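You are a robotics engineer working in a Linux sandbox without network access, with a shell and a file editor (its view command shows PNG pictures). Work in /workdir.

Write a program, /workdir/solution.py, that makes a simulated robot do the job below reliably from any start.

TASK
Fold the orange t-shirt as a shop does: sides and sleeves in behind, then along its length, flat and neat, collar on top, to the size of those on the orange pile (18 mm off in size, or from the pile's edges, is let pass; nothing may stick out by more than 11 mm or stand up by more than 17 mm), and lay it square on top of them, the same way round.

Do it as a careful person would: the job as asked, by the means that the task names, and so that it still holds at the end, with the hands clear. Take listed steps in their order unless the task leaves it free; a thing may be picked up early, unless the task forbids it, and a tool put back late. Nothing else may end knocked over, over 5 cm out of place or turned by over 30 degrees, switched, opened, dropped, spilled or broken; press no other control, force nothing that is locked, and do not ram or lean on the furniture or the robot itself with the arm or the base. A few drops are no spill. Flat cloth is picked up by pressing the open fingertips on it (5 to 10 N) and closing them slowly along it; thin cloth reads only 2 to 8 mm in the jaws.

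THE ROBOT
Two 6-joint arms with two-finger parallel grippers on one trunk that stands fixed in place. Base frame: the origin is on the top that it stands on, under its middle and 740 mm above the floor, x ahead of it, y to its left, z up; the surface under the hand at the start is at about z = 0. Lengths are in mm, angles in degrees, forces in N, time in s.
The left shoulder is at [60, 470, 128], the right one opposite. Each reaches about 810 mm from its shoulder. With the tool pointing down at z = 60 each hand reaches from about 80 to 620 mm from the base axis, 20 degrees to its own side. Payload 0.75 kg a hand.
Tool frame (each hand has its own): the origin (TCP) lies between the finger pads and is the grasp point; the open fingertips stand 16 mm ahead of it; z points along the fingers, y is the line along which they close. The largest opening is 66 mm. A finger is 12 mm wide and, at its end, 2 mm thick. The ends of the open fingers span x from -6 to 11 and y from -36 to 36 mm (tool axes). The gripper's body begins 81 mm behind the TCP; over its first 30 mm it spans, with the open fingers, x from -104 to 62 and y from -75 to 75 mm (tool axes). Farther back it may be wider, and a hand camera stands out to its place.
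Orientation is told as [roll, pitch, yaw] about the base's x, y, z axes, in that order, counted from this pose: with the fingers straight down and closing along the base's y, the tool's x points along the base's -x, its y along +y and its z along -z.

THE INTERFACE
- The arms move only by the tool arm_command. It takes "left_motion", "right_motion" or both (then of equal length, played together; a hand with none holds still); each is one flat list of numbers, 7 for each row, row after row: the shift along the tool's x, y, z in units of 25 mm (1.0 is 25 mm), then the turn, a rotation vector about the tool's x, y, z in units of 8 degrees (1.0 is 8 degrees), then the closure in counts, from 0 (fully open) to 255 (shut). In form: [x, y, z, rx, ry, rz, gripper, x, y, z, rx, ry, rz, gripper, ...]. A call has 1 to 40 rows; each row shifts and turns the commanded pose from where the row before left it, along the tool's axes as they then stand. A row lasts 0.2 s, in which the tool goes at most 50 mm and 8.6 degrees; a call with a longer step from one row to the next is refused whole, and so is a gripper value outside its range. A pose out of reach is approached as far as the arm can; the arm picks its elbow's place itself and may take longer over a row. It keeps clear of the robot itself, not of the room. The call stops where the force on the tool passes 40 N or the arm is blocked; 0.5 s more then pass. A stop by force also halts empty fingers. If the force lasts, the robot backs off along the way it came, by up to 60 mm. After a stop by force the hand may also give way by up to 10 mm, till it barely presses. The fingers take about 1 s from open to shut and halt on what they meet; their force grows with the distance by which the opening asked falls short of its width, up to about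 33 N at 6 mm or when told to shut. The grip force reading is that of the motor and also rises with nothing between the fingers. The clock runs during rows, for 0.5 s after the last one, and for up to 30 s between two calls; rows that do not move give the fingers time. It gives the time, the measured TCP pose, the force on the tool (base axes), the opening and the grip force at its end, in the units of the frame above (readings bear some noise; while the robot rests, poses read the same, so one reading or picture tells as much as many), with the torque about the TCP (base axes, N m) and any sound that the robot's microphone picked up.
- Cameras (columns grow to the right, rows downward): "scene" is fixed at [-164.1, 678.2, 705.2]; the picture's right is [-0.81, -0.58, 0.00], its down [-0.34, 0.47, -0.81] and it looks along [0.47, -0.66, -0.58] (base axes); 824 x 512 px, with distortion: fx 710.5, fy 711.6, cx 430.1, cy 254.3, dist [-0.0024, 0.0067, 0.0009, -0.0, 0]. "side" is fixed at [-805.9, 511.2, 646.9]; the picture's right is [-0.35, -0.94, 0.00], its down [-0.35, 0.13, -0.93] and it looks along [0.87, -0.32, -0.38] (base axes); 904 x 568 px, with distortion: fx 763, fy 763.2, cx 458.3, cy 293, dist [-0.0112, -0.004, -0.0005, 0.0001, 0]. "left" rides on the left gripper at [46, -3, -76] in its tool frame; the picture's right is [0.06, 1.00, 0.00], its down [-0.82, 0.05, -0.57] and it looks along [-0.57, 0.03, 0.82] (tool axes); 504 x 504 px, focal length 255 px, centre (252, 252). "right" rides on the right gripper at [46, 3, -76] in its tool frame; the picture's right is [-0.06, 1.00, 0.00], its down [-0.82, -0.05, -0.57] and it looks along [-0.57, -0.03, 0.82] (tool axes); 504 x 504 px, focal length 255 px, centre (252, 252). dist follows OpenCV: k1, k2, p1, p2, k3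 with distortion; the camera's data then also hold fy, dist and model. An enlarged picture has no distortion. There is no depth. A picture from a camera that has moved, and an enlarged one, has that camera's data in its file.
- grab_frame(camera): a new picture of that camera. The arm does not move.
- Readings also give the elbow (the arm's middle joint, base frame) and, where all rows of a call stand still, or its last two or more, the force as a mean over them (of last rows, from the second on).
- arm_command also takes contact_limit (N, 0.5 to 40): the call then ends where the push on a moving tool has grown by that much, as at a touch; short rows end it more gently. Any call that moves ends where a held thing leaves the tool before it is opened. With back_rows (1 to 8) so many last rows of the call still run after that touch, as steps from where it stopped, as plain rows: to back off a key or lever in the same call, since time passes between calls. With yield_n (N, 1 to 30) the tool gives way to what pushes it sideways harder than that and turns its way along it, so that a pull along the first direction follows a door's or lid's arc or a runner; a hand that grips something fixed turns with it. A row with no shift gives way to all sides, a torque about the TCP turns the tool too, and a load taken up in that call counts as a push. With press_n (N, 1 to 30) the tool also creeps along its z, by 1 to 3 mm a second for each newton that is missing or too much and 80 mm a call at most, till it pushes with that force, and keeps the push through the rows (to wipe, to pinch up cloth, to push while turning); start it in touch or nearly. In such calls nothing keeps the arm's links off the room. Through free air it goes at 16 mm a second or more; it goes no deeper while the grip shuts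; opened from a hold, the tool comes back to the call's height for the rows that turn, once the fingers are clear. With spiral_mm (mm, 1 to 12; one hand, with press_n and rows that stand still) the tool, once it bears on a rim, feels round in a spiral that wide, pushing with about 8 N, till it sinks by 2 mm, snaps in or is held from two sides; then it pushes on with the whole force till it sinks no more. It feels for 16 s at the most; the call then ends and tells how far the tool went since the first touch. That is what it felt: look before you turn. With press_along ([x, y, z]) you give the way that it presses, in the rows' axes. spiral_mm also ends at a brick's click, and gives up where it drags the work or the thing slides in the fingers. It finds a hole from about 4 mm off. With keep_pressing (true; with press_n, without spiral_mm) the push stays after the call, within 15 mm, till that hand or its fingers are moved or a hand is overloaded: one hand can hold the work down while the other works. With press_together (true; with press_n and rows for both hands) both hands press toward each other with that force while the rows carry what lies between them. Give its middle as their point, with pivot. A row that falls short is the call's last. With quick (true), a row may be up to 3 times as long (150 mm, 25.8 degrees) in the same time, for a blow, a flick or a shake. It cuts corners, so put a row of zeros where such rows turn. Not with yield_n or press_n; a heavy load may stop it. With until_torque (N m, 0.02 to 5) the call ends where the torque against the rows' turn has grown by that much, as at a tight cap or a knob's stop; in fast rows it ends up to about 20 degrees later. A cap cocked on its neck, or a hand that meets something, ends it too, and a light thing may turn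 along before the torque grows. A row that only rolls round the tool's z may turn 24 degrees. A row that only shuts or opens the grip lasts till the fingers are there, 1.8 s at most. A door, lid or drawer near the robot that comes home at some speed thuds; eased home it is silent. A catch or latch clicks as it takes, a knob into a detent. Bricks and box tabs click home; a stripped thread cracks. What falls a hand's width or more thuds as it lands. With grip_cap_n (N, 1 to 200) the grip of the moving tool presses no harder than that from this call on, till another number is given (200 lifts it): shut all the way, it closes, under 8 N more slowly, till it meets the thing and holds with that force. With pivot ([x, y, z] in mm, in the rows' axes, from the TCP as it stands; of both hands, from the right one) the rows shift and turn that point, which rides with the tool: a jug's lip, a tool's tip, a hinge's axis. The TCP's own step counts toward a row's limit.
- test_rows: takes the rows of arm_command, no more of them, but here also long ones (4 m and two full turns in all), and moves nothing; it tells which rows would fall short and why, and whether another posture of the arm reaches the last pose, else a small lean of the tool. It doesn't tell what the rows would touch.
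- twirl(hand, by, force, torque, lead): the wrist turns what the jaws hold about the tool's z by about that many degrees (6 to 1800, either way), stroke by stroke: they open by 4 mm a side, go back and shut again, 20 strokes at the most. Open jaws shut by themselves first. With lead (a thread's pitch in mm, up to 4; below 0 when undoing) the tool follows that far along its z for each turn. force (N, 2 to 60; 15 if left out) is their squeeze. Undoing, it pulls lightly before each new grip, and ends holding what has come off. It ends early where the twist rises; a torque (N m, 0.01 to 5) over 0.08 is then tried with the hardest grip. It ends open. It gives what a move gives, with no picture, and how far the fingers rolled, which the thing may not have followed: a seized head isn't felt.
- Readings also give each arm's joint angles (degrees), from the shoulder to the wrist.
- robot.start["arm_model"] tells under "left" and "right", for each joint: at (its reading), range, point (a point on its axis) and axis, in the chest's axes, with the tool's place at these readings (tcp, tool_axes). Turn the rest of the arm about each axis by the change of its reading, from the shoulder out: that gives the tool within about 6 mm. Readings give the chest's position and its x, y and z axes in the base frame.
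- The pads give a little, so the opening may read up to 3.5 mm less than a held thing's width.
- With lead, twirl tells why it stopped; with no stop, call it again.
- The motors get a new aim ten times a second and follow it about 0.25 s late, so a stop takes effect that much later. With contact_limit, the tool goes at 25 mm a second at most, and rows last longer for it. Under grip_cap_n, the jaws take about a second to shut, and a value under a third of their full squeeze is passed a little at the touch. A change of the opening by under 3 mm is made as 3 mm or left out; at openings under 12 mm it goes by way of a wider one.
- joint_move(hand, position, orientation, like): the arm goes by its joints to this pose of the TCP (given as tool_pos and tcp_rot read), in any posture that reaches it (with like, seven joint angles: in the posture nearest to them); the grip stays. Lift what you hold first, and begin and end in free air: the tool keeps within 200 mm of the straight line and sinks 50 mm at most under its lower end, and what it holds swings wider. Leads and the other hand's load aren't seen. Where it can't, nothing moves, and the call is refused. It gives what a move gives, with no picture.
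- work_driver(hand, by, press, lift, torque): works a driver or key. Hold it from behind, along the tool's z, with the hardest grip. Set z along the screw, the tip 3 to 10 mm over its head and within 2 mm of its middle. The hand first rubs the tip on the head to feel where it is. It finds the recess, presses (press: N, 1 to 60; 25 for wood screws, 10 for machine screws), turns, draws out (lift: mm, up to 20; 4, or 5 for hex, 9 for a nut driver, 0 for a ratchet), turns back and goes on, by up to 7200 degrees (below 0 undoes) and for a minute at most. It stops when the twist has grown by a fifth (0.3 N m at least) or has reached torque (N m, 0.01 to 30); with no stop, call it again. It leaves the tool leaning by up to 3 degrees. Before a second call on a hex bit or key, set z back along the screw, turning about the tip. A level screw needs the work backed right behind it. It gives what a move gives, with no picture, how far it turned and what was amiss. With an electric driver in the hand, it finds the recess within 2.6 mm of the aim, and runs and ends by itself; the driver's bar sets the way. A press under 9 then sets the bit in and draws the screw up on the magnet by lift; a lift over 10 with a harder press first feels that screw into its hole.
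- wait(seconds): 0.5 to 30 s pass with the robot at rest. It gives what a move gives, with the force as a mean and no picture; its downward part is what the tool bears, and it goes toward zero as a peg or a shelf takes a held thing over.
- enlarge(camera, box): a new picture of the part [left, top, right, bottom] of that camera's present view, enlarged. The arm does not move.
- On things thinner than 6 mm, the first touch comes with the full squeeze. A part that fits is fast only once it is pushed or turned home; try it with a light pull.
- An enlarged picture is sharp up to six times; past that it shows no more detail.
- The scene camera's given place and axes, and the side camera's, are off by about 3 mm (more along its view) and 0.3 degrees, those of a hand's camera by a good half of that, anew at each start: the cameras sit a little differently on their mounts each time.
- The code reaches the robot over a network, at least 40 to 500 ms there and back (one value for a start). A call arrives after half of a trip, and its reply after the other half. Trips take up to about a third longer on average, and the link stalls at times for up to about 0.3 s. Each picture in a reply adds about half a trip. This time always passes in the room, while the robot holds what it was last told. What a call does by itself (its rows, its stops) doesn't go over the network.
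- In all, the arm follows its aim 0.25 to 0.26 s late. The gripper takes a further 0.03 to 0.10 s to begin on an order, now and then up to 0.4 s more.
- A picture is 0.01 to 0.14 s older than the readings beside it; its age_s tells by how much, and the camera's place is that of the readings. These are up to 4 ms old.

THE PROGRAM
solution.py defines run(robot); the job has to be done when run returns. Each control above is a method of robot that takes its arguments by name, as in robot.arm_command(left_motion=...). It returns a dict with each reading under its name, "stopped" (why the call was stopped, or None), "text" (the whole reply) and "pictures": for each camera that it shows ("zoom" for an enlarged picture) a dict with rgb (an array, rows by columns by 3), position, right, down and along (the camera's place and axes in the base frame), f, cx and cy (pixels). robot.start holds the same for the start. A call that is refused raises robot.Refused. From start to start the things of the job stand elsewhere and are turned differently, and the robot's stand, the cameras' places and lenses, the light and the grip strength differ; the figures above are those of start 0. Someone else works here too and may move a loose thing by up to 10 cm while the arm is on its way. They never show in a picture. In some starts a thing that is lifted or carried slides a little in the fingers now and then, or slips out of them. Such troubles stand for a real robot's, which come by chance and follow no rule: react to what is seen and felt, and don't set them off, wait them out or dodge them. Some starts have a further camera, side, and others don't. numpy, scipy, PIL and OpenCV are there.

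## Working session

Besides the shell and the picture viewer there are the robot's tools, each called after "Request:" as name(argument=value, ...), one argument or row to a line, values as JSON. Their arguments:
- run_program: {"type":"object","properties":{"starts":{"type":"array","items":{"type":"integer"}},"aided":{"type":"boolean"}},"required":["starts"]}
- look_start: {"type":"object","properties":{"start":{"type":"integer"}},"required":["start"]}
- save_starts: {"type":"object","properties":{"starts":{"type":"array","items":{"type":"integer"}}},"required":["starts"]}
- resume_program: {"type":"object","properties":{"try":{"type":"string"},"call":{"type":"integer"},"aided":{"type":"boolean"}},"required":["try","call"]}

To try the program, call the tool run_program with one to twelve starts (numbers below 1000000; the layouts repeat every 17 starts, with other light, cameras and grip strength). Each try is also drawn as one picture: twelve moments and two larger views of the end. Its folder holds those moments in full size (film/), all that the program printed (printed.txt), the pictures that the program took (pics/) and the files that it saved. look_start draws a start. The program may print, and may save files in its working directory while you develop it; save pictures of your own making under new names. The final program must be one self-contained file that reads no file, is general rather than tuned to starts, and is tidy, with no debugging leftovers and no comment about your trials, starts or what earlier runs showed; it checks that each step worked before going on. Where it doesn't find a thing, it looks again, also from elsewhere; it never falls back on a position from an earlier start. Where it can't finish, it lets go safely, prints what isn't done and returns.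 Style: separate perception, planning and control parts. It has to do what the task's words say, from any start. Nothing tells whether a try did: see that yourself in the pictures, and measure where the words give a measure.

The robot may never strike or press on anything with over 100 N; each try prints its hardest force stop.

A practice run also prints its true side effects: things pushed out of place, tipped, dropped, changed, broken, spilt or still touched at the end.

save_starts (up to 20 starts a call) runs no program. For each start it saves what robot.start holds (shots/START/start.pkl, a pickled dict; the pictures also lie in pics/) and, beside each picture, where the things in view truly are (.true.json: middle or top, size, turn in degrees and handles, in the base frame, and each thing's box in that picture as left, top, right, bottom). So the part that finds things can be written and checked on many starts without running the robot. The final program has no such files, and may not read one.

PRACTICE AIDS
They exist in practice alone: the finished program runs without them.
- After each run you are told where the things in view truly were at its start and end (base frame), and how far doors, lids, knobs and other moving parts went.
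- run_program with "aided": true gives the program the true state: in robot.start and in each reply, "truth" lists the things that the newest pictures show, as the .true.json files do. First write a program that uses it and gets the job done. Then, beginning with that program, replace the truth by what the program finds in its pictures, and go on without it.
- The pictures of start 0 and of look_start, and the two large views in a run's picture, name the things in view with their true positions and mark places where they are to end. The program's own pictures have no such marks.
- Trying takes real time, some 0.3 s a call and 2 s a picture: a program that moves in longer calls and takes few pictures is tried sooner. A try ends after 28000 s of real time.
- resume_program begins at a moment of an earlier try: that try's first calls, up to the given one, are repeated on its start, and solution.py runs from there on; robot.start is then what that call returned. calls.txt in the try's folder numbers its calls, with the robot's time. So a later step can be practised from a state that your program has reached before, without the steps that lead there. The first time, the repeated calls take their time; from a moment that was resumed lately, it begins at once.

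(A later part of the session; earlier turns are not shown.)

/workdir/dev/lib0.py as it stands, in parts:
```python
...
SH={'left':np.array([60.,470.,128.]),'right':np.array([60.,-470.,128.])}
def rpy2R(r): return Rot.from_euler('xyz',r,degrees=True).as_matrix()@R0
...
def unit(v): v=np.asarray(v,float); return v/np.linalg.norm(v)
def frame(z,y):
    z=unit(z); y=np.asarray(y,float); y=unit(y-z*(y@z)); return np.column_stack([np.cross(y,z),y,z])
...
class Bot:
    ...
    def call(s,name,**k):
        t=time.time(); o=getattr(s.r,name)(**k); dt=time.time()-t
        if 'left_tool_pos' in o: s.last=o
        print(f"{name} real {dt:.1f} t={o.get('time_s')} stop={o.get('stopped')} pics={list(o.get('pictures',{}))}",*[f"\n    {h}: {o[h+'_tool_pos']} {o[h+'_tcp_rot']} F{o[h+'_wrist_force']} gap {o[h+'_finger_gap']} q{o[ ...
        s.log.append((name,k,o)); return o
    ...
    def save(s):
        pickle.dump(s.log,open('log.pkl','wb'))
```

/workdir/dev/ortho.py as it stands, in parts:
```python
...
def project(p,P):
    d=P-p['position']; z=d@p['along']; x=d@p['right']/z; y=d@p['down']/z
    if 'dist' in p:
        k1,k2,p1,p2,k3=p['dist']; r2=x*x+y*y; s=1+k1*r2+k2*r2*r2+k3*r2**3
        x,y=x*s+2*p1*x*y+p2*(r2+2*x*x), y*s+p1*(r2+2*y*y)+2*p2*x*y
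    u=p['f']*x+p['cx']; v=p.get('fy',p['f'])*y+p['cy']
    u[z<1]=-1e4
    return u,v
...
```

View /workdir/runs/003_start0/film.png

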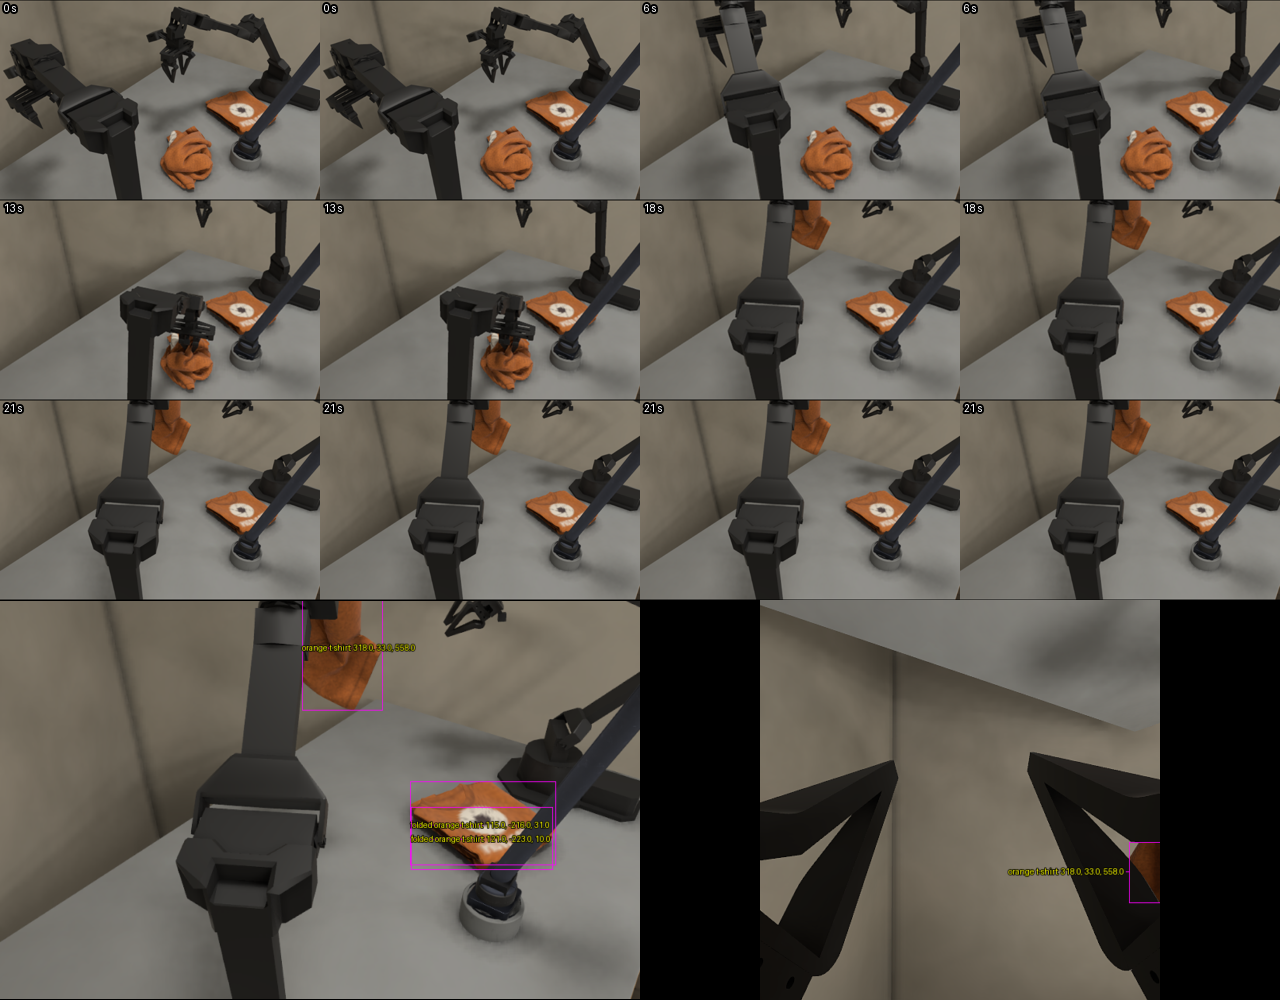

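```bash
cd /workdir; python3 -c "
import cv2,numpy as np
a=[cv2.imread('runs/003_start0/pics/'+n+'.png') for n in ['007_left','008_right']]
b=[cv2.cvtColor(np.clip(128+12*(cv2.GaussianBlur(x[...,1].astype('f4'),(0,0),1.5)-cv2.GaussianBlur(x[...,1].astype('f4'),(0,0),8)),0,255).astype('u1'),cv2.COLOR_GRAY2BGR) for x in a]
cv2.imwrite('/tmp/a.png',np.vstack([np.hstack(a),np.hstack(b)]))
"; python3 -c "
import cv2,scipy,numpy,sys;print(cv2.__version__,scipy.__version__,numpy.__version__)
import pkgutil;print([m.name for m in pkgutil.iter_modules() if 'site-packages' in str(m.module_finder)])"
```

```text
4.12.0 1.16.1 2.3.5
['OpenGL', 'PIL', 'absl', 'etils', 'fsspec', 'glfw', 'importlib_resources', 'mujoco', 'numpy', 'scipy', 'typing_extensions', 'zipp']
```

View /tmp/a.png

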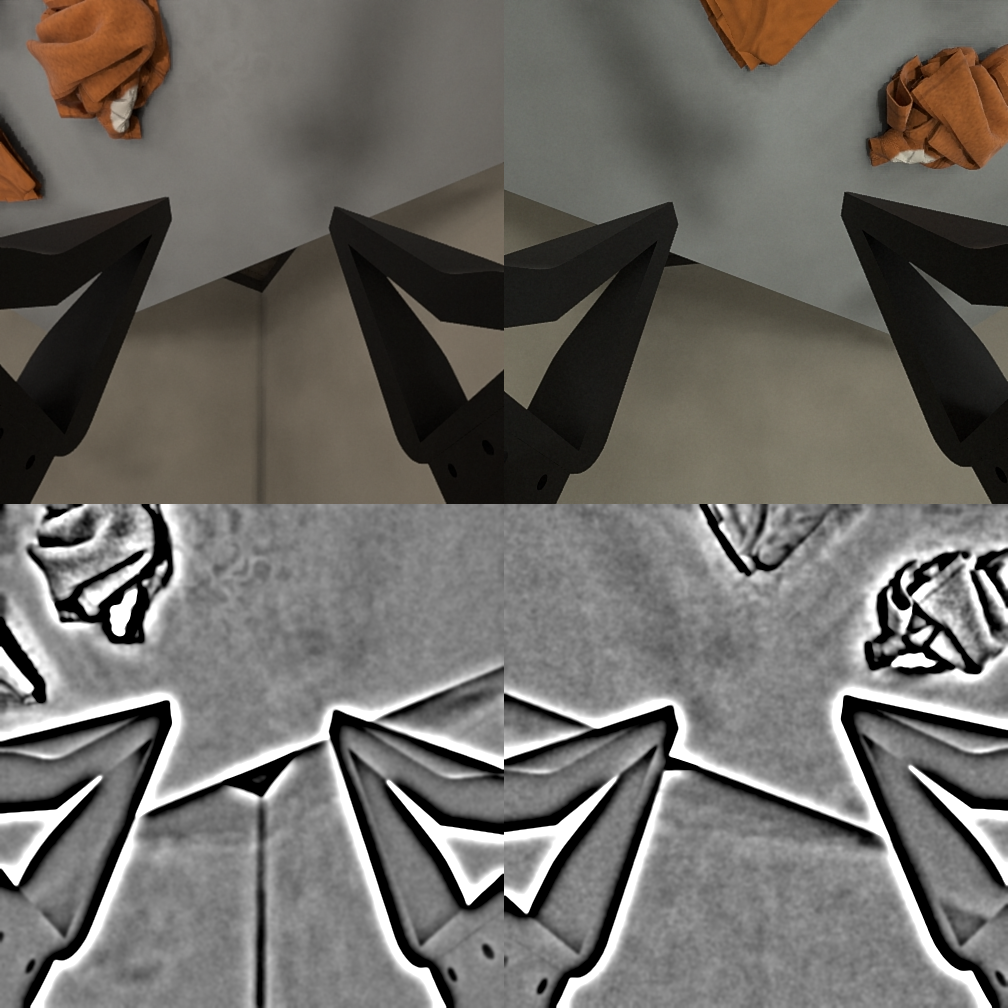

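```bash
cd /workdir; cat > dev/kin.py <<'E'
L1,L2,L3,KINK=305.9,300.,200.,11.31
LIM=np.array([[-175,175],[-104,70],[2,178],[-175,175],[-105,126],[-175,175.]])
def rot(ax,deg): return Rot.from_euler(ax,deg,degrees=True).as_matrix()
def ik(hand,p,R):
    w=np.asarray(p,float)-L3*R[:,2]-SH[hand]
    r=np.hypot(w[0],w[1]); D=np.hypot(r,w[2])
    if D>L1+L2-1 or D<40: return None
    az=np.degrees(np.arctan2(w[1],w[0])); base=np.degrees(np.arctan2(r,w[2]))
    a1=base-np.degrees(np.arccos((L1*L1+D*D-L2*L2)/(2*L1*D)))
    a2=base+np.degrees(np.arccos((L2*L2+D*D-L1*L1)/(2*L2*D)))
    M=(rot('z',az)@rot('y',a2)).T@R
    j5=np.degrees(np.arctan2(M[1,2],M[0,2])); j6=np.degrees(np.arccos(np.clip(M[2,2],-1,1))); j7=np.degrees(np.arctan2(M[2,1],-M[2,0]))
    return np.array([az,a1-KINK,a2-a1+KINK,j5,j6,j7])
def fk(hand,q):
    A=rot('z',q[0]); e=SH[hand]+A@rot('y',q[1]+KINK)@[0,0,L1]; F=A@rot('y',q[1]+q[2]); w=e+F@[0,0,L2]
    R=F@rot('z',q[3])@rot('y',q[4])@rot('z',q[5]); return w+L3*R[:,2],R
def qread(hand,j):
    s=-1 if hand=='left' else 1
    return np.array([s*j[0],j[1],j[3],s*j[4],j[5],s*j[6]])
def ok(hand,p,R,m=4):
    q=ik(hand,p,R)
    return q is not None and (q>LIM[:,0]+m).all() and (q<LIM[:,1]-m).all() and q[2]>25 and q[4]>12
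E
cat > /tmp/t.py <<'E'
exec(open('dev/lib0.py').read()); exec(open('dev/kin.py').read())
L=pickle.load(open('runs/003_start0/log.pkl','rb'))
for n,k,o in L[3:13:2]:
    if 'left_tool_pos' not in o: continue
    for h in SH:
        p,R=np.array(o[h+'_tool_pos']),rpy2R(o[h+'_tcp_rot'])
        q=qread(h,o[h+'_joint angles']); print(h,np.round(ik(h,p,R)-q,1),np.round(fk(h,q)[0]-p,1))
E
python3 /tmp/t.py
cat > dev/e2.py <<'E'
def run(robot):
    b=Bot(robot); rng=np.random.default_rng(1)
    T=robot.start['truth']; heap=np.array(T[0]['centre']); pile=np.array(T[1]['centre'])
    b.log.append(('start',{},robot.start))
    def sample(h,spin_range):
        sg=1 if h=='left' else -1
        while True:
            p=np.array([rng.uniform(150,480),sg*rng.uniform(130,420),rng.uniform(220,560)])
            tgt=(heap+pile)/2+rng.normal(0,30,3)*[1,1,0]
            z=unit(unit(tgt-p)+[0,0,-rng.uniform(0,0.6)])
            d=(pile-heap)*[1,1,0]; y=rot('z',rng.uniform(-30,30))@d*rng.choice([-1,1])
            R=frame(z,y)
            if ok(h,p,R) and abs(ik(h,p,R)[5])<spin_range and abs(ik(h,p,R)[3])<80: return p,R
    for i in range(14):
        G={h:sample(h,100 if i<9 else 165) for h in SH}
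        k={}
        Q={h:(qread(h,b.last[h+'_joint angles']),ik(h,*G[h])) for h in SH}
        n=int(max(np.abs(a-c).max() for a,c in Q.values())/4.5)+3; n=min(n,40)
        for h,(qa,qb) in Q.items():
            p0,Ra=fk(h,qa); rows=[]
            for j in range(1,n+1):
                p,R=fk(h,qa+(qb-qa)*j/n)
                rows+=list(Ra.T@(p-p0)/25)+list(np.degrees(Rot.from_matrix(Ra.T@R).as_rotvec())/8)+[0]; p0,Ra=p,R
            k[h+'_motion']=[float(x) for x in rows]
            print(' goal',h,np.round(qb,1))
        try: b.call('arm_command',quick=True,**k)
        except robot.Refused as e: print('refused',e); continue
        b.call('wait',seconds=0.5)
        for h in SH: b.call('grab_frame',camera=h)
    b.save()
E
cat dev/lib0.py dev/kin.py dev/e2.py > solution.py
```

```text
left [-0.  -0.  -0.  -0.   0.1 -0.1] [ 0.4  0.1 -0.3]
right [ 0.  -0.2  0.2 -0.1 -0.1  0. ] [ 0.3  0.5 -0.4]
left [ 0.  -0.1  0.   0.   0.  -0.1] [-0.1 -0.4 -0.3]
right [ 0.1 -0.1  0.1 -0.1  0.   0. ] [ 0.3  0.2 -0.2]
left [ 0.  -0.1  0.   0.   0.  -0. ] [-0.2 -0.3 -0.3]
right [ 0.   0.  -0.2  0.1  0.1  0.1] [ 0.5 -0.2 -0.4]
left [ 0.1 -0.2  0.2 -0.  -0.1  0. ] [ 0.1 -0.9 -0.2]
right [-0.1 -0.1  0.1  0.1  0.1 -0.1] [0.5 0.5 0.1]
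```

Request:
run_program(
  starts=[13,5,2,8],
  aided=true,
)

```text
start 13: the program ran to its end; ended at 120 s after 56 calls; force stops 0; side effects: none; picture: runs/004_start13/film.png
truly, at the start (base frame, mm): orange t-shirt middle [262.0, 89.0, 30.0], its own corners (two of the hem, then the upper outer ends) [[184.0, 107.0, 2.0], [252.0, 60.0, 4.0], [254.0, 3.0, 1.0], [203.0, 176.0, 1.0]], the middle of its top edge [362.0, 69.0, 9.0], 18% lying open; folded orange t-shirt middle [179.0, -212.0, 31.0], turned -94.0 degrees; folded orange t-shirt middle [188.0, -224.0, 10.0], turned -97.0 degrees
truly, at the end (base frame, mm): orange t-shirt middle [262.0, 89.0, 30.0], its own corners (two of the hem, then the upper outer ends) [[184.0, 107.0, 2.0], [252.0, 60.0, 4.0], [254.0, 3.0, 1.0], [203.0, 176.0, 1.0]], the middle of its top edge [362.0, 69.0, 9.0], 18% lying open; folded orange t-shirt middle [179.0, -212.0, 31.0], turned -94.0 degrees; folded orange t-shirt middle [188.0, -224.0, 10.0], turned -97.0 degrees
ne stop=None pics=['left']
grab_frame real 1.7 t=None stop=None pics=['right']
 goal left [  0.9  -6.1  72.7 -40.  115.8  23.3]
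 goal right [  10.4  -24.    99.5   37.9  104.2 -113. ]
arm_command real 7.9 t=92.7 stop=None pics=[] 
    left: [341.3, 361.0, 389.5] [-33.7, -15.9, -34.0] F[-6.7, -0.5, -7.1] gap 66.1 q[-1.5, -5.7, 0.0, 72.9, 40.5, 116.0, -23.2] 
    right: [253.1, -315.5, 338.4] [-19.0, -31.6, 138.1] F[-1.2, 0.0, -4.7] gap 66.1 q[10.2, -23.4, 0.0, 99.4, 37.4, 103.9, -113.2]
wait real 2.6 t=94.2 stop=None pics=[] 
    left: [341.3, 361.0, 389.8] [-33.6, -16.0, -34.1] F[-5.5, -0.7, -6.3] gap 66.1 q[-1.5, -5.7, 0.0, 72.8, 40.5, 116.0, -23.2] 
    right: [252.9, -315.5, 338.7] [-19.1, -31.5, 138.4] F[-0.6, 0.9, -3.9] gap 66.1 q[10.2, -23.4, 0.0, 99.4, 37.5, 103.9, -113.4]
grab_frame real 1.1 t=None stop=None pics=['left']
grab_frame real 1.2 t=None stop=None pics=['right']
 goal left [ 13.8 -39.7  98.6 -45.  118.8  30.5]
 goal right [ 29.6 -15.9  98.   29.1  91.3  71.4]
arm_command real 10.0 t=104.7 stop=None pics=[] 
    left: [179.7, 372.1, 397.3] [-29.0, -26.7, -33.4] F[2.8, -1.5, 5.1] gap 66.1 q[-13.6, -39.6, 0.0, 98.2, 44.7, 118.8, -30.7] 
    right: [262.7, -242.1, 304.6] [17.5, 24.3, -35.2] F[-2.6, -2.4, -2.1] gap 66.1 q[29.9, -16.6, 0.0, 97.8, 28.9, 91.5, 71.5]
wait real 1.9 t=106.2 stop=None pics=[] 
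    left: [179.6, 372.0, 397.0] [-29.0, -26.6, -33.4] F[3.7, -1.2, 4.2] gap 66.1 q[-13.6, -39.6, 0.0, 98.3, 44.8, 118.8, -30.7] 
    right: [262.7, -241.6, 304.7] [17.5, 24.3, -35.2] F[-1.4, -2.2, -0.5] gap 66.1 q[30.0, -16.6, 0.0, 97.8, 28.9, 91.4, 71.6]
grab_frame real 1.1 t=None stop=None pics=['left']
grab_frame real 1.2 t=None stop=None pics=['right']
 goal left [-22.4 -41.2 107.2 -28.8  98.1 -42.7]
 goal right [  13.9    4.7   93.    37.8  101.  -118.6]
arm_command real 7.6 t=116.8 stop=None pics=[] 
    left: [177.3, 318.2, 346.0] [-31.3, 4.8, 10.8] F[3.1, -0.4, 5.1] gap 66.1 q[22.9, -41.1, 0.0, 107.0, 28.5, 98.0, 43.2] 
    right: [343.5, -273.8, 231.9] [-2.5, -41.9, 134.3] F[-7.0, -1.1, -3.5] gap 66.1 q[14.4, 4.9, 0.0, 93.0, 37.6, 100.9, -118.0]
wait real 2.3 t=118.3 stop=None pics=[] 
    left: [177.5, 318.2, 345.7] [-31.3, 4.7, 10.9] F[2.7, 0.3, 5.7] gap 66.1 q[23.0, -41.1, 0.0, 107.0, 28.4, 97.9, 43.2] 
    right: [343.7, -273.8, 232.1] [-2.5, -41.9, 134.3] F[-6.7, -0.9, -3.1] gap 66.1 q[14.3, 4.9, 0.0, 93.0, 37.6, 100.9, -118.0]
grab_frame real 1.4 t=None stop=None pics=['left']
grab_frame real 1.7 t=None stop=None pics=['right']

start 5: the program ran to its end; ended at 85 s after 56 calls; force stops 0; side effects: none; picture: runs/004_start5/film.png
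truly, at the start (base frame, mm): orange t-shirt middle [213.0, -14.0, 30.0], its own corners (two of the hem, then the upper outer ends) [[285.0, -49.0, 2.0], [229.0, 12.0, 4.0], [241.0, 68.0, 1.0], [250.0, -112.0, 1.0]], the middle of its top edge [120.0, 30.0, 9.0], 18% lying open; folded orange t-shirt middle [273.0, 269.0, 31.0], turned 102.0 degrees; folded orange t-shirt middle [260.0, 267.0, 10.0], turned 99.0 degrees
truly, at the end (base frame, mm): orange t-shirt middle [213.0, -14.0, 30.0], its own corners (two of the hem, then the upper outer ends) [[285.0, -49.0, 2.0], [229.0, 12.0, 4.0], [241.0, 68.0, 1.0], [250.0, -112.0, 1.0]], the middle of its top edge [120.0, 30.0, 9.0], 18% lying open; folded orange t-shirt middle [273.0, 269.0, 31.0], turned 102.0 degrees; folded orange t-shirt middle [260.0, 267.0, 10.0], turned 99.0 degrees
 t=None stop=None pics=['left']
grab_frame real 0.9 t=None stop=None pics=['right']
 goal left [   5.6  -18.   108.2  -34.    98.  -164.1]
 goal right [ -1.4 -26.2 107.6  47.1  94.4 162.1]
arm_command real 8.0 t=63.6 stop=None pics=[] 
    left: [303.7, 384.8, 267.7] [35.2, 2.6, 167.7] F[1.8, -0.5, 4.9] gap 66.0 q[-6.3, -18.3, 0.0, 108.4, 34.3, 98.4, 163.0] 
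    right: [285.3, -332.1, 331.2] [-44.6, 18.4, -165.2] F[-4.5, 1.2, -4.3] gap 66.0 q[-2.4, -26.2, 0.0, 108.1, 47.8, 95.0, 161.0]
wait real 1.6 t=64.7 stop=None pics=[] 
    left: [303.6, 385.0, 267.4] [35.3, 2.6, 167.8] F[2.3, -0.3, 3.2] gap 66.0 q[-6.4, -18.3, 0.0, 108.5, 34.4, 98.3, 163.1] 
    right: [285.4, -332.0, 331.5] [-44.6, 18.5, -165.2] F[-4.7, 0.9, -3.6] gap 66.0 q[-2.4, -26.2, 0.0, 108.0, 47.8, 95.1, 161.0]
grab_frame real 0.9 t=None stop=None pics=['left']
grab_frame real 0.7 t=None stop=None pics=['right']
 goal left [-13.6 -24.9  98.5 -33.2 102.5  19.8]
 goal right [ -19.5  -40.9  101.1   49.5  119.5 -137.3]
arm_command real 8.7 t=73.7 stop=None pics=[] 
    left: [251.1, 313.8, 335.6] [-29.6, -14.6, -36.8] F[0.0, -0.9, -5.3] gap 66.0 q[13.3, -24.2, 0.0, 99.2, 33.6, 102.4, -19.3] 
    right: [181.3, -371.4, 396.0] [-39.2, -20.2, 149.9] F[0.2, -0.2, -2.8] gap 66.0 q[-19.8, -40.7, 0.0, 101.4, 50.0, 119.1, -136.8]
wait real 1.6 t=74.8 stop=None pics=[] 
    left: [250.6, 314.0, 336.2] [-29.5, -14.7, -36.9] F[0.2, -0.1, -3.5] gap 66.0 q[13.3, -24.3, 0.0, 99.2, 33.5, 102.4, -19.3] 
    right: [180.2, -371.8, 396.3] [-39.1, -20.1, 150.2] F[-0.9, 1.2, -6.0] gap 66.0 q[-19.8, -40.8, 0.0, 101.3, 50.0, 119.5, -136.9]
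grab_frame real 1.1 t=None stop=None pics=['left']
grab_frame real 0.7 t=None stop=None pics=['right']
 goal left [-41.  -37.2 101.2 -11.  100.4 121.4]
 goal right [  7.8  -1.5 105.8  50.4  90.9  53.1]
arm_command real 10.4 t=83.8 stop=None pics=[] 
    left: [176.4, 317.6, 349.4] [19.2, 0.5, -165.8] F[2.6, -1.1, 4.6] gap 66.0 q[42.1, -37.4, 0.0, 100.5, 10.3, 100.2, -120.6] 
    right: [346.9, -276.6, 238.2] [22.3, 47.8, -41.0] F[1.5, 0.5, 3.2] gap 66.0 q[7.8, -1.6, 0.0, 104.6, 50.1, 91.3, 53.2]
wait real 1.7 t=84.9 stop=None pics=[] 
    left: [176.7, 317.9, 349.2] [19.1, 0.6, -165.9] F[2.0, -0.7, 2.8] gap 66.0 q[42.1, -37.4, 0.0, 100.6, 10.1, 100.2, -120.7] 
    right: [346.8, -276.6, 237.8] [22.2, 47.9, -41.1] F[1.8, 0.1, 2.4] gap 66.0 q[7.8, -1.6, 0.0, 104.7, 50.1, 91.3, 53.3]
grab_frame real 0.8 t=None stop=None pics=['left']
grab_frame real 0.8 t=None stop=None pics=['right']

start 2: the program ran to its end; ended at 98 s after 56 calls; force stops 0; side effects: none; picture: runs/004_start2/film.png
truly, at the start (base frame, mm): orange t-shirt middle [209.0, 102.0, 30.0], its own corners (two of the hem, then the upper outer ends) [[133.0, 128.0, 2.0], [196.0, 74.0, 4.0], [191.0, 18.0, 1.0], [161.0, 195.0, 1.0]], the middle of its top edge [306.0, 70.0, 9.0], 18% lying open; folded orange t-shirt middle [143.0, -210.0, 31.0], turned -64.0 degrees; folded orange t-shirt middle [156.0, -212.0, 10.0], turned -67.0 degrees
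truly, at the end (base frame, mm): orange t-shirt middle [209.0, 102.0, 30.0], its own corners (two of the hem, then the upper outer ends) [[133.0, 128.0, 2.0], [196.0, 74.0, 4.0], [191.0, 18.0, 1.0], [161.0, 195.0, 1.0]], the middle of its top edge [306.0, 70.0, 9.0], 18% lying open; folded orange t-shirt middle [143.0, -210.0, 31.0], turned -64.0 degrees; folded orange t-shirt middle [156.0, -212.0, 10.0], turned -67.0 degrees
ame real 1.1 t=None stop=None pics=['left']
grab_frame real 0.9 t=None stop=None pics=['right']
 goal left [-20.8 -39.  106.  -30.7 101.4 -47.2]
 goal right [  13.9    7.9   90.3   38.6  105.5 -121. ]
arm_command real 8.5 t=80.1 stop=None pics=[] 
    left: [177.1, 318.2, 345.6] [-29.5, 10.8, 14.1] F[3.2, -0.9, 6.2] gap 66.1 q[21.1, -39.0, 0.0, 105.9, 30.5, 101.3, 47.3] 
    right: [344.0, -274.7, 233.3] [-1.5, -44.9, 137.7] F[-7.5, -1.6, -2.2] gap 66.1 q[14.1, 7.8, 0.0, 90.3, 38.6, 105.4, -120.4]
wait real 1.4 t=81.2 stop=None pics=[] 
    left: [177.1, 318.3, 345.4] [-29.5, 10.8, 14.2] F[3.0, 0.5, 3.7] gap 66.1 q[21.1, -39.0, 0.0, 105.9, 30.4, 101.3, 47.3] 
    right: [344.1, -274.7, 233.5] [-1.5, -44.9, 137.7] F[-7.6, -2.0, -4.0] gap 66.1 q[14.1, 7.8, 0.0, 90.3, 38.6, 105.4, -120.4]
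grab_frame real 0.7 t=None stop=None pics=['left']
grab_frame real 1.0 t=None stop=None pics=['right']
 goal left [-24.2  25.9  52.3 -44.2 112.3 -40.9]
 goal right [  15.8   18.4   58.2   42.1  119.6 -115.6]
arm_command real 3.8 t=85.8 stop=None pics=[] 
    left: [399.5, 176.6, 283.3] [-32.1, 31.3, -5.2] F[-11.3, 4.7, -4.7] gap 66.1 q[24.2, 25.7, 0.0, 53.7, 44.1, 111.9, 41.1] 
    right: [392.9, -257.4, 314.7] [-11.1, -41.0, 151.6] F[-10.1, -3.7, -6.0] gap 66.1 q[15.4, 18.5, 0.0, 58.2, 42.2, 119.5, -115.9]
wait real 1.9 t=87.0 stop=None pics=[] 
    left: [399.7, 176.1, 283.4] [-32.3, 31.3, -5.3] F[-10.8, 4.3, -5.0] gap 66.1 q[24.2, 25.8, 0.0, 53.6, 44.2, 111.9, 41.1] 
    right: [393.3, -257.2, 314.9] [-11.1, -41.0, 151.8] F[-10.2, -3.8, -6.4] gap 66.1 q[15.4, 18.7, 0.0, 57.9, 42.2, 119.7, -115.9]
grab_frame real 1.0 t=None stop=None pics=['left']
grab_frame real 0.8 t=None stop=None pics=['right']
 goal left [  9.5   4.7  92.  -48.5 108.9 151.1]
 goal right [  2.6 -16.2  95.9  35.2 118.8  50.9]
arm_command real 8.3 t=96.1 stop=None pics=[] 
    left: [385.8, 380.5, 266.1] [40.7, -40.7, -163.2] F[8.8, 2.0, 2.0] gap 66.1 q[-9.4, 6.0, 0.0, 91.5, 48.7, 109.1, -151.6] 
    right: [256.4, -358.8, 329.3] [13.3, 36.0, -30.8] F[6.8, 1.1, 4.3] gap 66.1 q[2.8, -15.7, 0.0, 95.3, 35.5, 119.0, 50.3]
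wait real 2.1 t=97.3 stop=None pics=[] 
    left: [385.8, 380.7, 266.3] [40.9, -40.6, -163.4] F[6.9, 1.2, 0.9] gap 66.1 q[-9.5, 5.9, 0.0, 91.6, 48.8, 109.1, -151.9] 
    right: [256.3, -359.7, 328.9] [13.2, 36.1, -31.0] F[6.4, 0.6, 4.0] gap 66.1 q[2.6, -15.7, 0.0, 95.5, 35.5, 119.0, 50.3]
grab_frame real 1.0 t=None stop=None pics=['left']
grab_frame real 0.8 t=None stop=None pics=['right']

start 8: the program ran to its end; ended at 90 s after 56 calls; force stops 0; side effects: none; picture: runs/004_start8/film.png
truly, at the start (base frame, mm): orange t-shirt middle [288.0, -97.0, 30.0], its own corners (two of the hem, then the upper outer ends) [[369.0, -98.0, 2.0], [292.0, -67.0, 4.0], [279.0, -11.0, 1.0], [364.0, -170.0, 1.0]], the middle of its top edge [186.0, -97.0, 9.0], 18% lying open; folded orange t-shirt middle [224.0, 268.0, 31.0], turned 103.0 degrees; folded orange t-shirt middle [211.0, 266.0, 10.0], turned 100.0 degrees
truly, at the end (base frame, mm): orange t-shirt middle [288.0, -97.0, 30.0], its own corners (two of the hem, then the upper outer ends) [[369.0, -98.0, 2.0], [292.0, -67.0, 4.0], [279.0, -11.0, 1.0], [364.0, -170.0, 1.0]], the middle of its top edge [186.0, -97.0, 9.0], 18% lying open; folded orange t-shirt middle [224.0, 268.0, 31.0], turned 103.0 degrees; folded orange t-shirt middle [211.0, 266.0, 10.0], turned 100.0 degrees
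 46.2, 99.9, -28.0]
grab_frame real 0.7 t=None stop=None pics=['left']
grab_frame real 0.6 t=None stop=None pics=['right']
 goal left [ -0.8 -51.1 119.1 -36.3  89.8  10.6]
 goal right [19.2  3.7 74.  32.  97.2 -3.1]
arm_command real 9.3 t=73.9 stop=None pics=[] 
    left: [201.0, 350.0, 326.4] [-32.3, -28.1, -10.5] F[2.4, -1.1, 4.2] gap 65.9 q[0.3, -51.0, 0.0, 119.0, 36.6, 90.3, -11.1] 
    right: [383.1, -244.9, 316.7] [30.7, -8.0, 25.9] F[-7.5, -3.1, -4.0] gap 65.9 q[19.5, 2.7, 0.0, 75.4, 31.6, 96.6, -3.4]
wait real 1.9 t=75.0 stop=None pics=[] 
    left: [201.0, 350.0, 326.3] [-32.4, -28.1, -10.5] F[2.1, -0.5, 3.4] gap 65.9 q[0.3, -51.0, 0.0, 119.0, 36.7, 90.3, -11.1] 
    right: [383.3, -244.8, 316.8] [30.7, -8.0, 25.9] F[-6.7, -3.0, -3.8] gap 65.9 q[19.6, 2.7, 0.0, 75.4, 31.6, 96.6, -3.4]
grab_frame real 0.8 t=None stop=None pics=['left']
grab_frame real 0.7 t=None stop=None pics=['right']
 goal left [ -1.8   3.6  75.1 -31.2 111.6 -48.9]
 goal right [ 46.1 -39.9 106.4  22.1  73.8  46. ]
arm_command real 4.3 t=78.9 stop=None pics=[] 
    left: [386.5, 365.3, 309.8] [-15.7, 28.2, 34.4] F[-7.7, 0.5, -5.5] gap 65.9 q[1.3, 3.2, 0.0, 76.2, 31.4, 111.3, 48.5] 
    right: [181.8, -237.6, 374.6] [44.1, -10.9, -2.8] F[4.4, 2.0, 5.8] gap 65.9 q[47.3, -39.7, 0.0, 106.4, 21.0, 73.2, 46.9]
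wait real 1.0 t=80.0 stop=None pics=[] 
    left: [386.7, 365.4, 309.6] [-15.6, 28.3, 34.5] F[-7.2, 0.3, -5.5] gap 65.9 q[1.3, 3.3, 0.0, 76.2, 31.4, 111.4, 48.7] 
    right: [181.7, -237.7, 374.2] [44.0, -10.9, -2.8] F[3.7, 1.2, 5.5] gap 65.9 q[47.3, -39.8, 0.0, 106.5, 20.9, 73.1, 46.9]
grab_frame real 1.4 t=None stop=None pics=['left']
grab_frame real 0.6 t=None stop=None pics=['right']
 goal left [-83.2 -12.   86.2  18.2 100.3 -91.7]
 goal right [  27.9   25.4   42.7   40.6  111.5 -132.4]
arm_command real 10.6 t=88.5 stop=None pics=[] 
    left: [180.5, 181.8, 316.1] [-2.9, -14.2, 14.9] F[1.9, -5.6, 4.5] gap 65.9 q[76.4, -9.5, 0.0, 84.8, -14.5, 101.6, 87.5] 
    right: [387.1, -151.6, 335.8] [-27.3, -25.8, 172.8] F[-8.0, -4.5, -5.7] gap 65.9 q[29.1, 22.8, 0.0, 44.8, 39.5, 110.0, -122.7]
wait real 1.7 t=89.5 stop=None pics=[] 
    left: [180.4, 181.9, 316.1] [-2.9, -14.2, 14.9] F[0.9, -5.9, 4.1] gap 65.9 q[76.4, -9.5, 0.0, 84.9, -14.5, 101.6, 87.5] 
    right: [387.2, -151.6, 335.8] [-27.3, -25.7, 173.0] F[-2.1, -1.2, 0.0] gap 65.9 q[29.1, 22.8, 0.0, 44.8, 39.5, 110.0, -122.9]
grab_frame real 1.0 t=None stop=None pics=['left']
grab_frame real 0.7 t=None stop=None pics=['right']
```

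```bash
cd /workdir; ls runs; for d in runs/*; do grep -o 'real [0-9.]*' $d/printed.txt 2>/dev/null| awk -v d=$d '{s+=$2} END {print d, s}'; done
```

```text
002_start1
003_start0
004_start13
004_start2
004_start5
004_start8
runs/002_start1 
runs/003_start0 115
runs/004_start13 159.1
runs/004_start2 126.5
runs/004_start5 124
runs/004_start8 125.5
```

```bash
cd /workdir; cat > /tmp/t.py <<'E'
import sys; sys.path.insert(0,'dev')
from ortho import *
exec(open('dev/lib0.py').read()); exec(open('dev/kin.py').read())
L=pickle.load(open('runs/004_start13/log.pkl','rb'))
T=L[0][2]['truth']; out=[]
for n,k,o in L[1:]:
    if n!='grab_frame': continue
    p=o['pictures'][k['camera']]; im=p['rgb'].copy()
    t=T[1]; c=np.array(t['centre']); R=rot('z',t['yaw'])
    P=np.array([c+R@(np.array(s)*t['size']/2) for s in [(1,1,1),(1,-1,1),(-1,-1,1),(-1,1,1)]])
    u,v=project(p,P); cv2.polylines(im,[np.stack([u,v],1).astype('i4')],True,(0,255,0),1)
    for cx,cy,r in [(0,0,45),(60,470,100),(60,-470,100)]:
        a=np.linspace(0,6.28,40); P=np.stack([cx+r*np.cos(a),cy+r*np.sin(a),0*a],1); u,v=project(p,P)
        if u.min()>-1e3: cv2.polylines(im,[np.stack([u,v],1).astype('i4')],True,(0,255,255),1)
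    out.append(im[:330])
print(o['truth'])
cv2.imwrite('/tmp/a.png',np.vstack([np.hstack(out[i*4:i*4+4]) for i in (0,1,5,6)])[...,::-1])
E
python3 /tmp/t.py
```

```text
[{'name': 'orange t-shirt', 'centre': [262.0, 89.0, 30.0], 'corners': [[258.0, 190.0, 9.0], [165.0, 181.0, 15.0], [256.0, -17.0, 13.0], [377.0, 58.0, 6.0]], 'top_z': 88.0, 'own_corners': [[184.0, 107.0, 2.0], [252.0, 60.0, 4.0], [254.0, 3.0, 1.0], [203.0, 176.0, 1.0]], 'lies_open': 0.18, 'neck': [362.0, 69.0, 9.0]}, {'name': 'folded orange t-shirt', 'centre': [179.0, -212.0, 31.0], 'size': [215.0, 244.0, 21.0], 'yaw': -94.0, 'tilt': 0, 'foot_top_z': [21.0, 41.0]}, {'name': 'folded orange t-shirt', 'centre': [188.0, -224.0, 10.0], 'size': [215.0, 244.0, 21.0], 'yaw': -97.0, 'tilt': 0, 'foot_top_z': [-2.0, 22.0]}]
```

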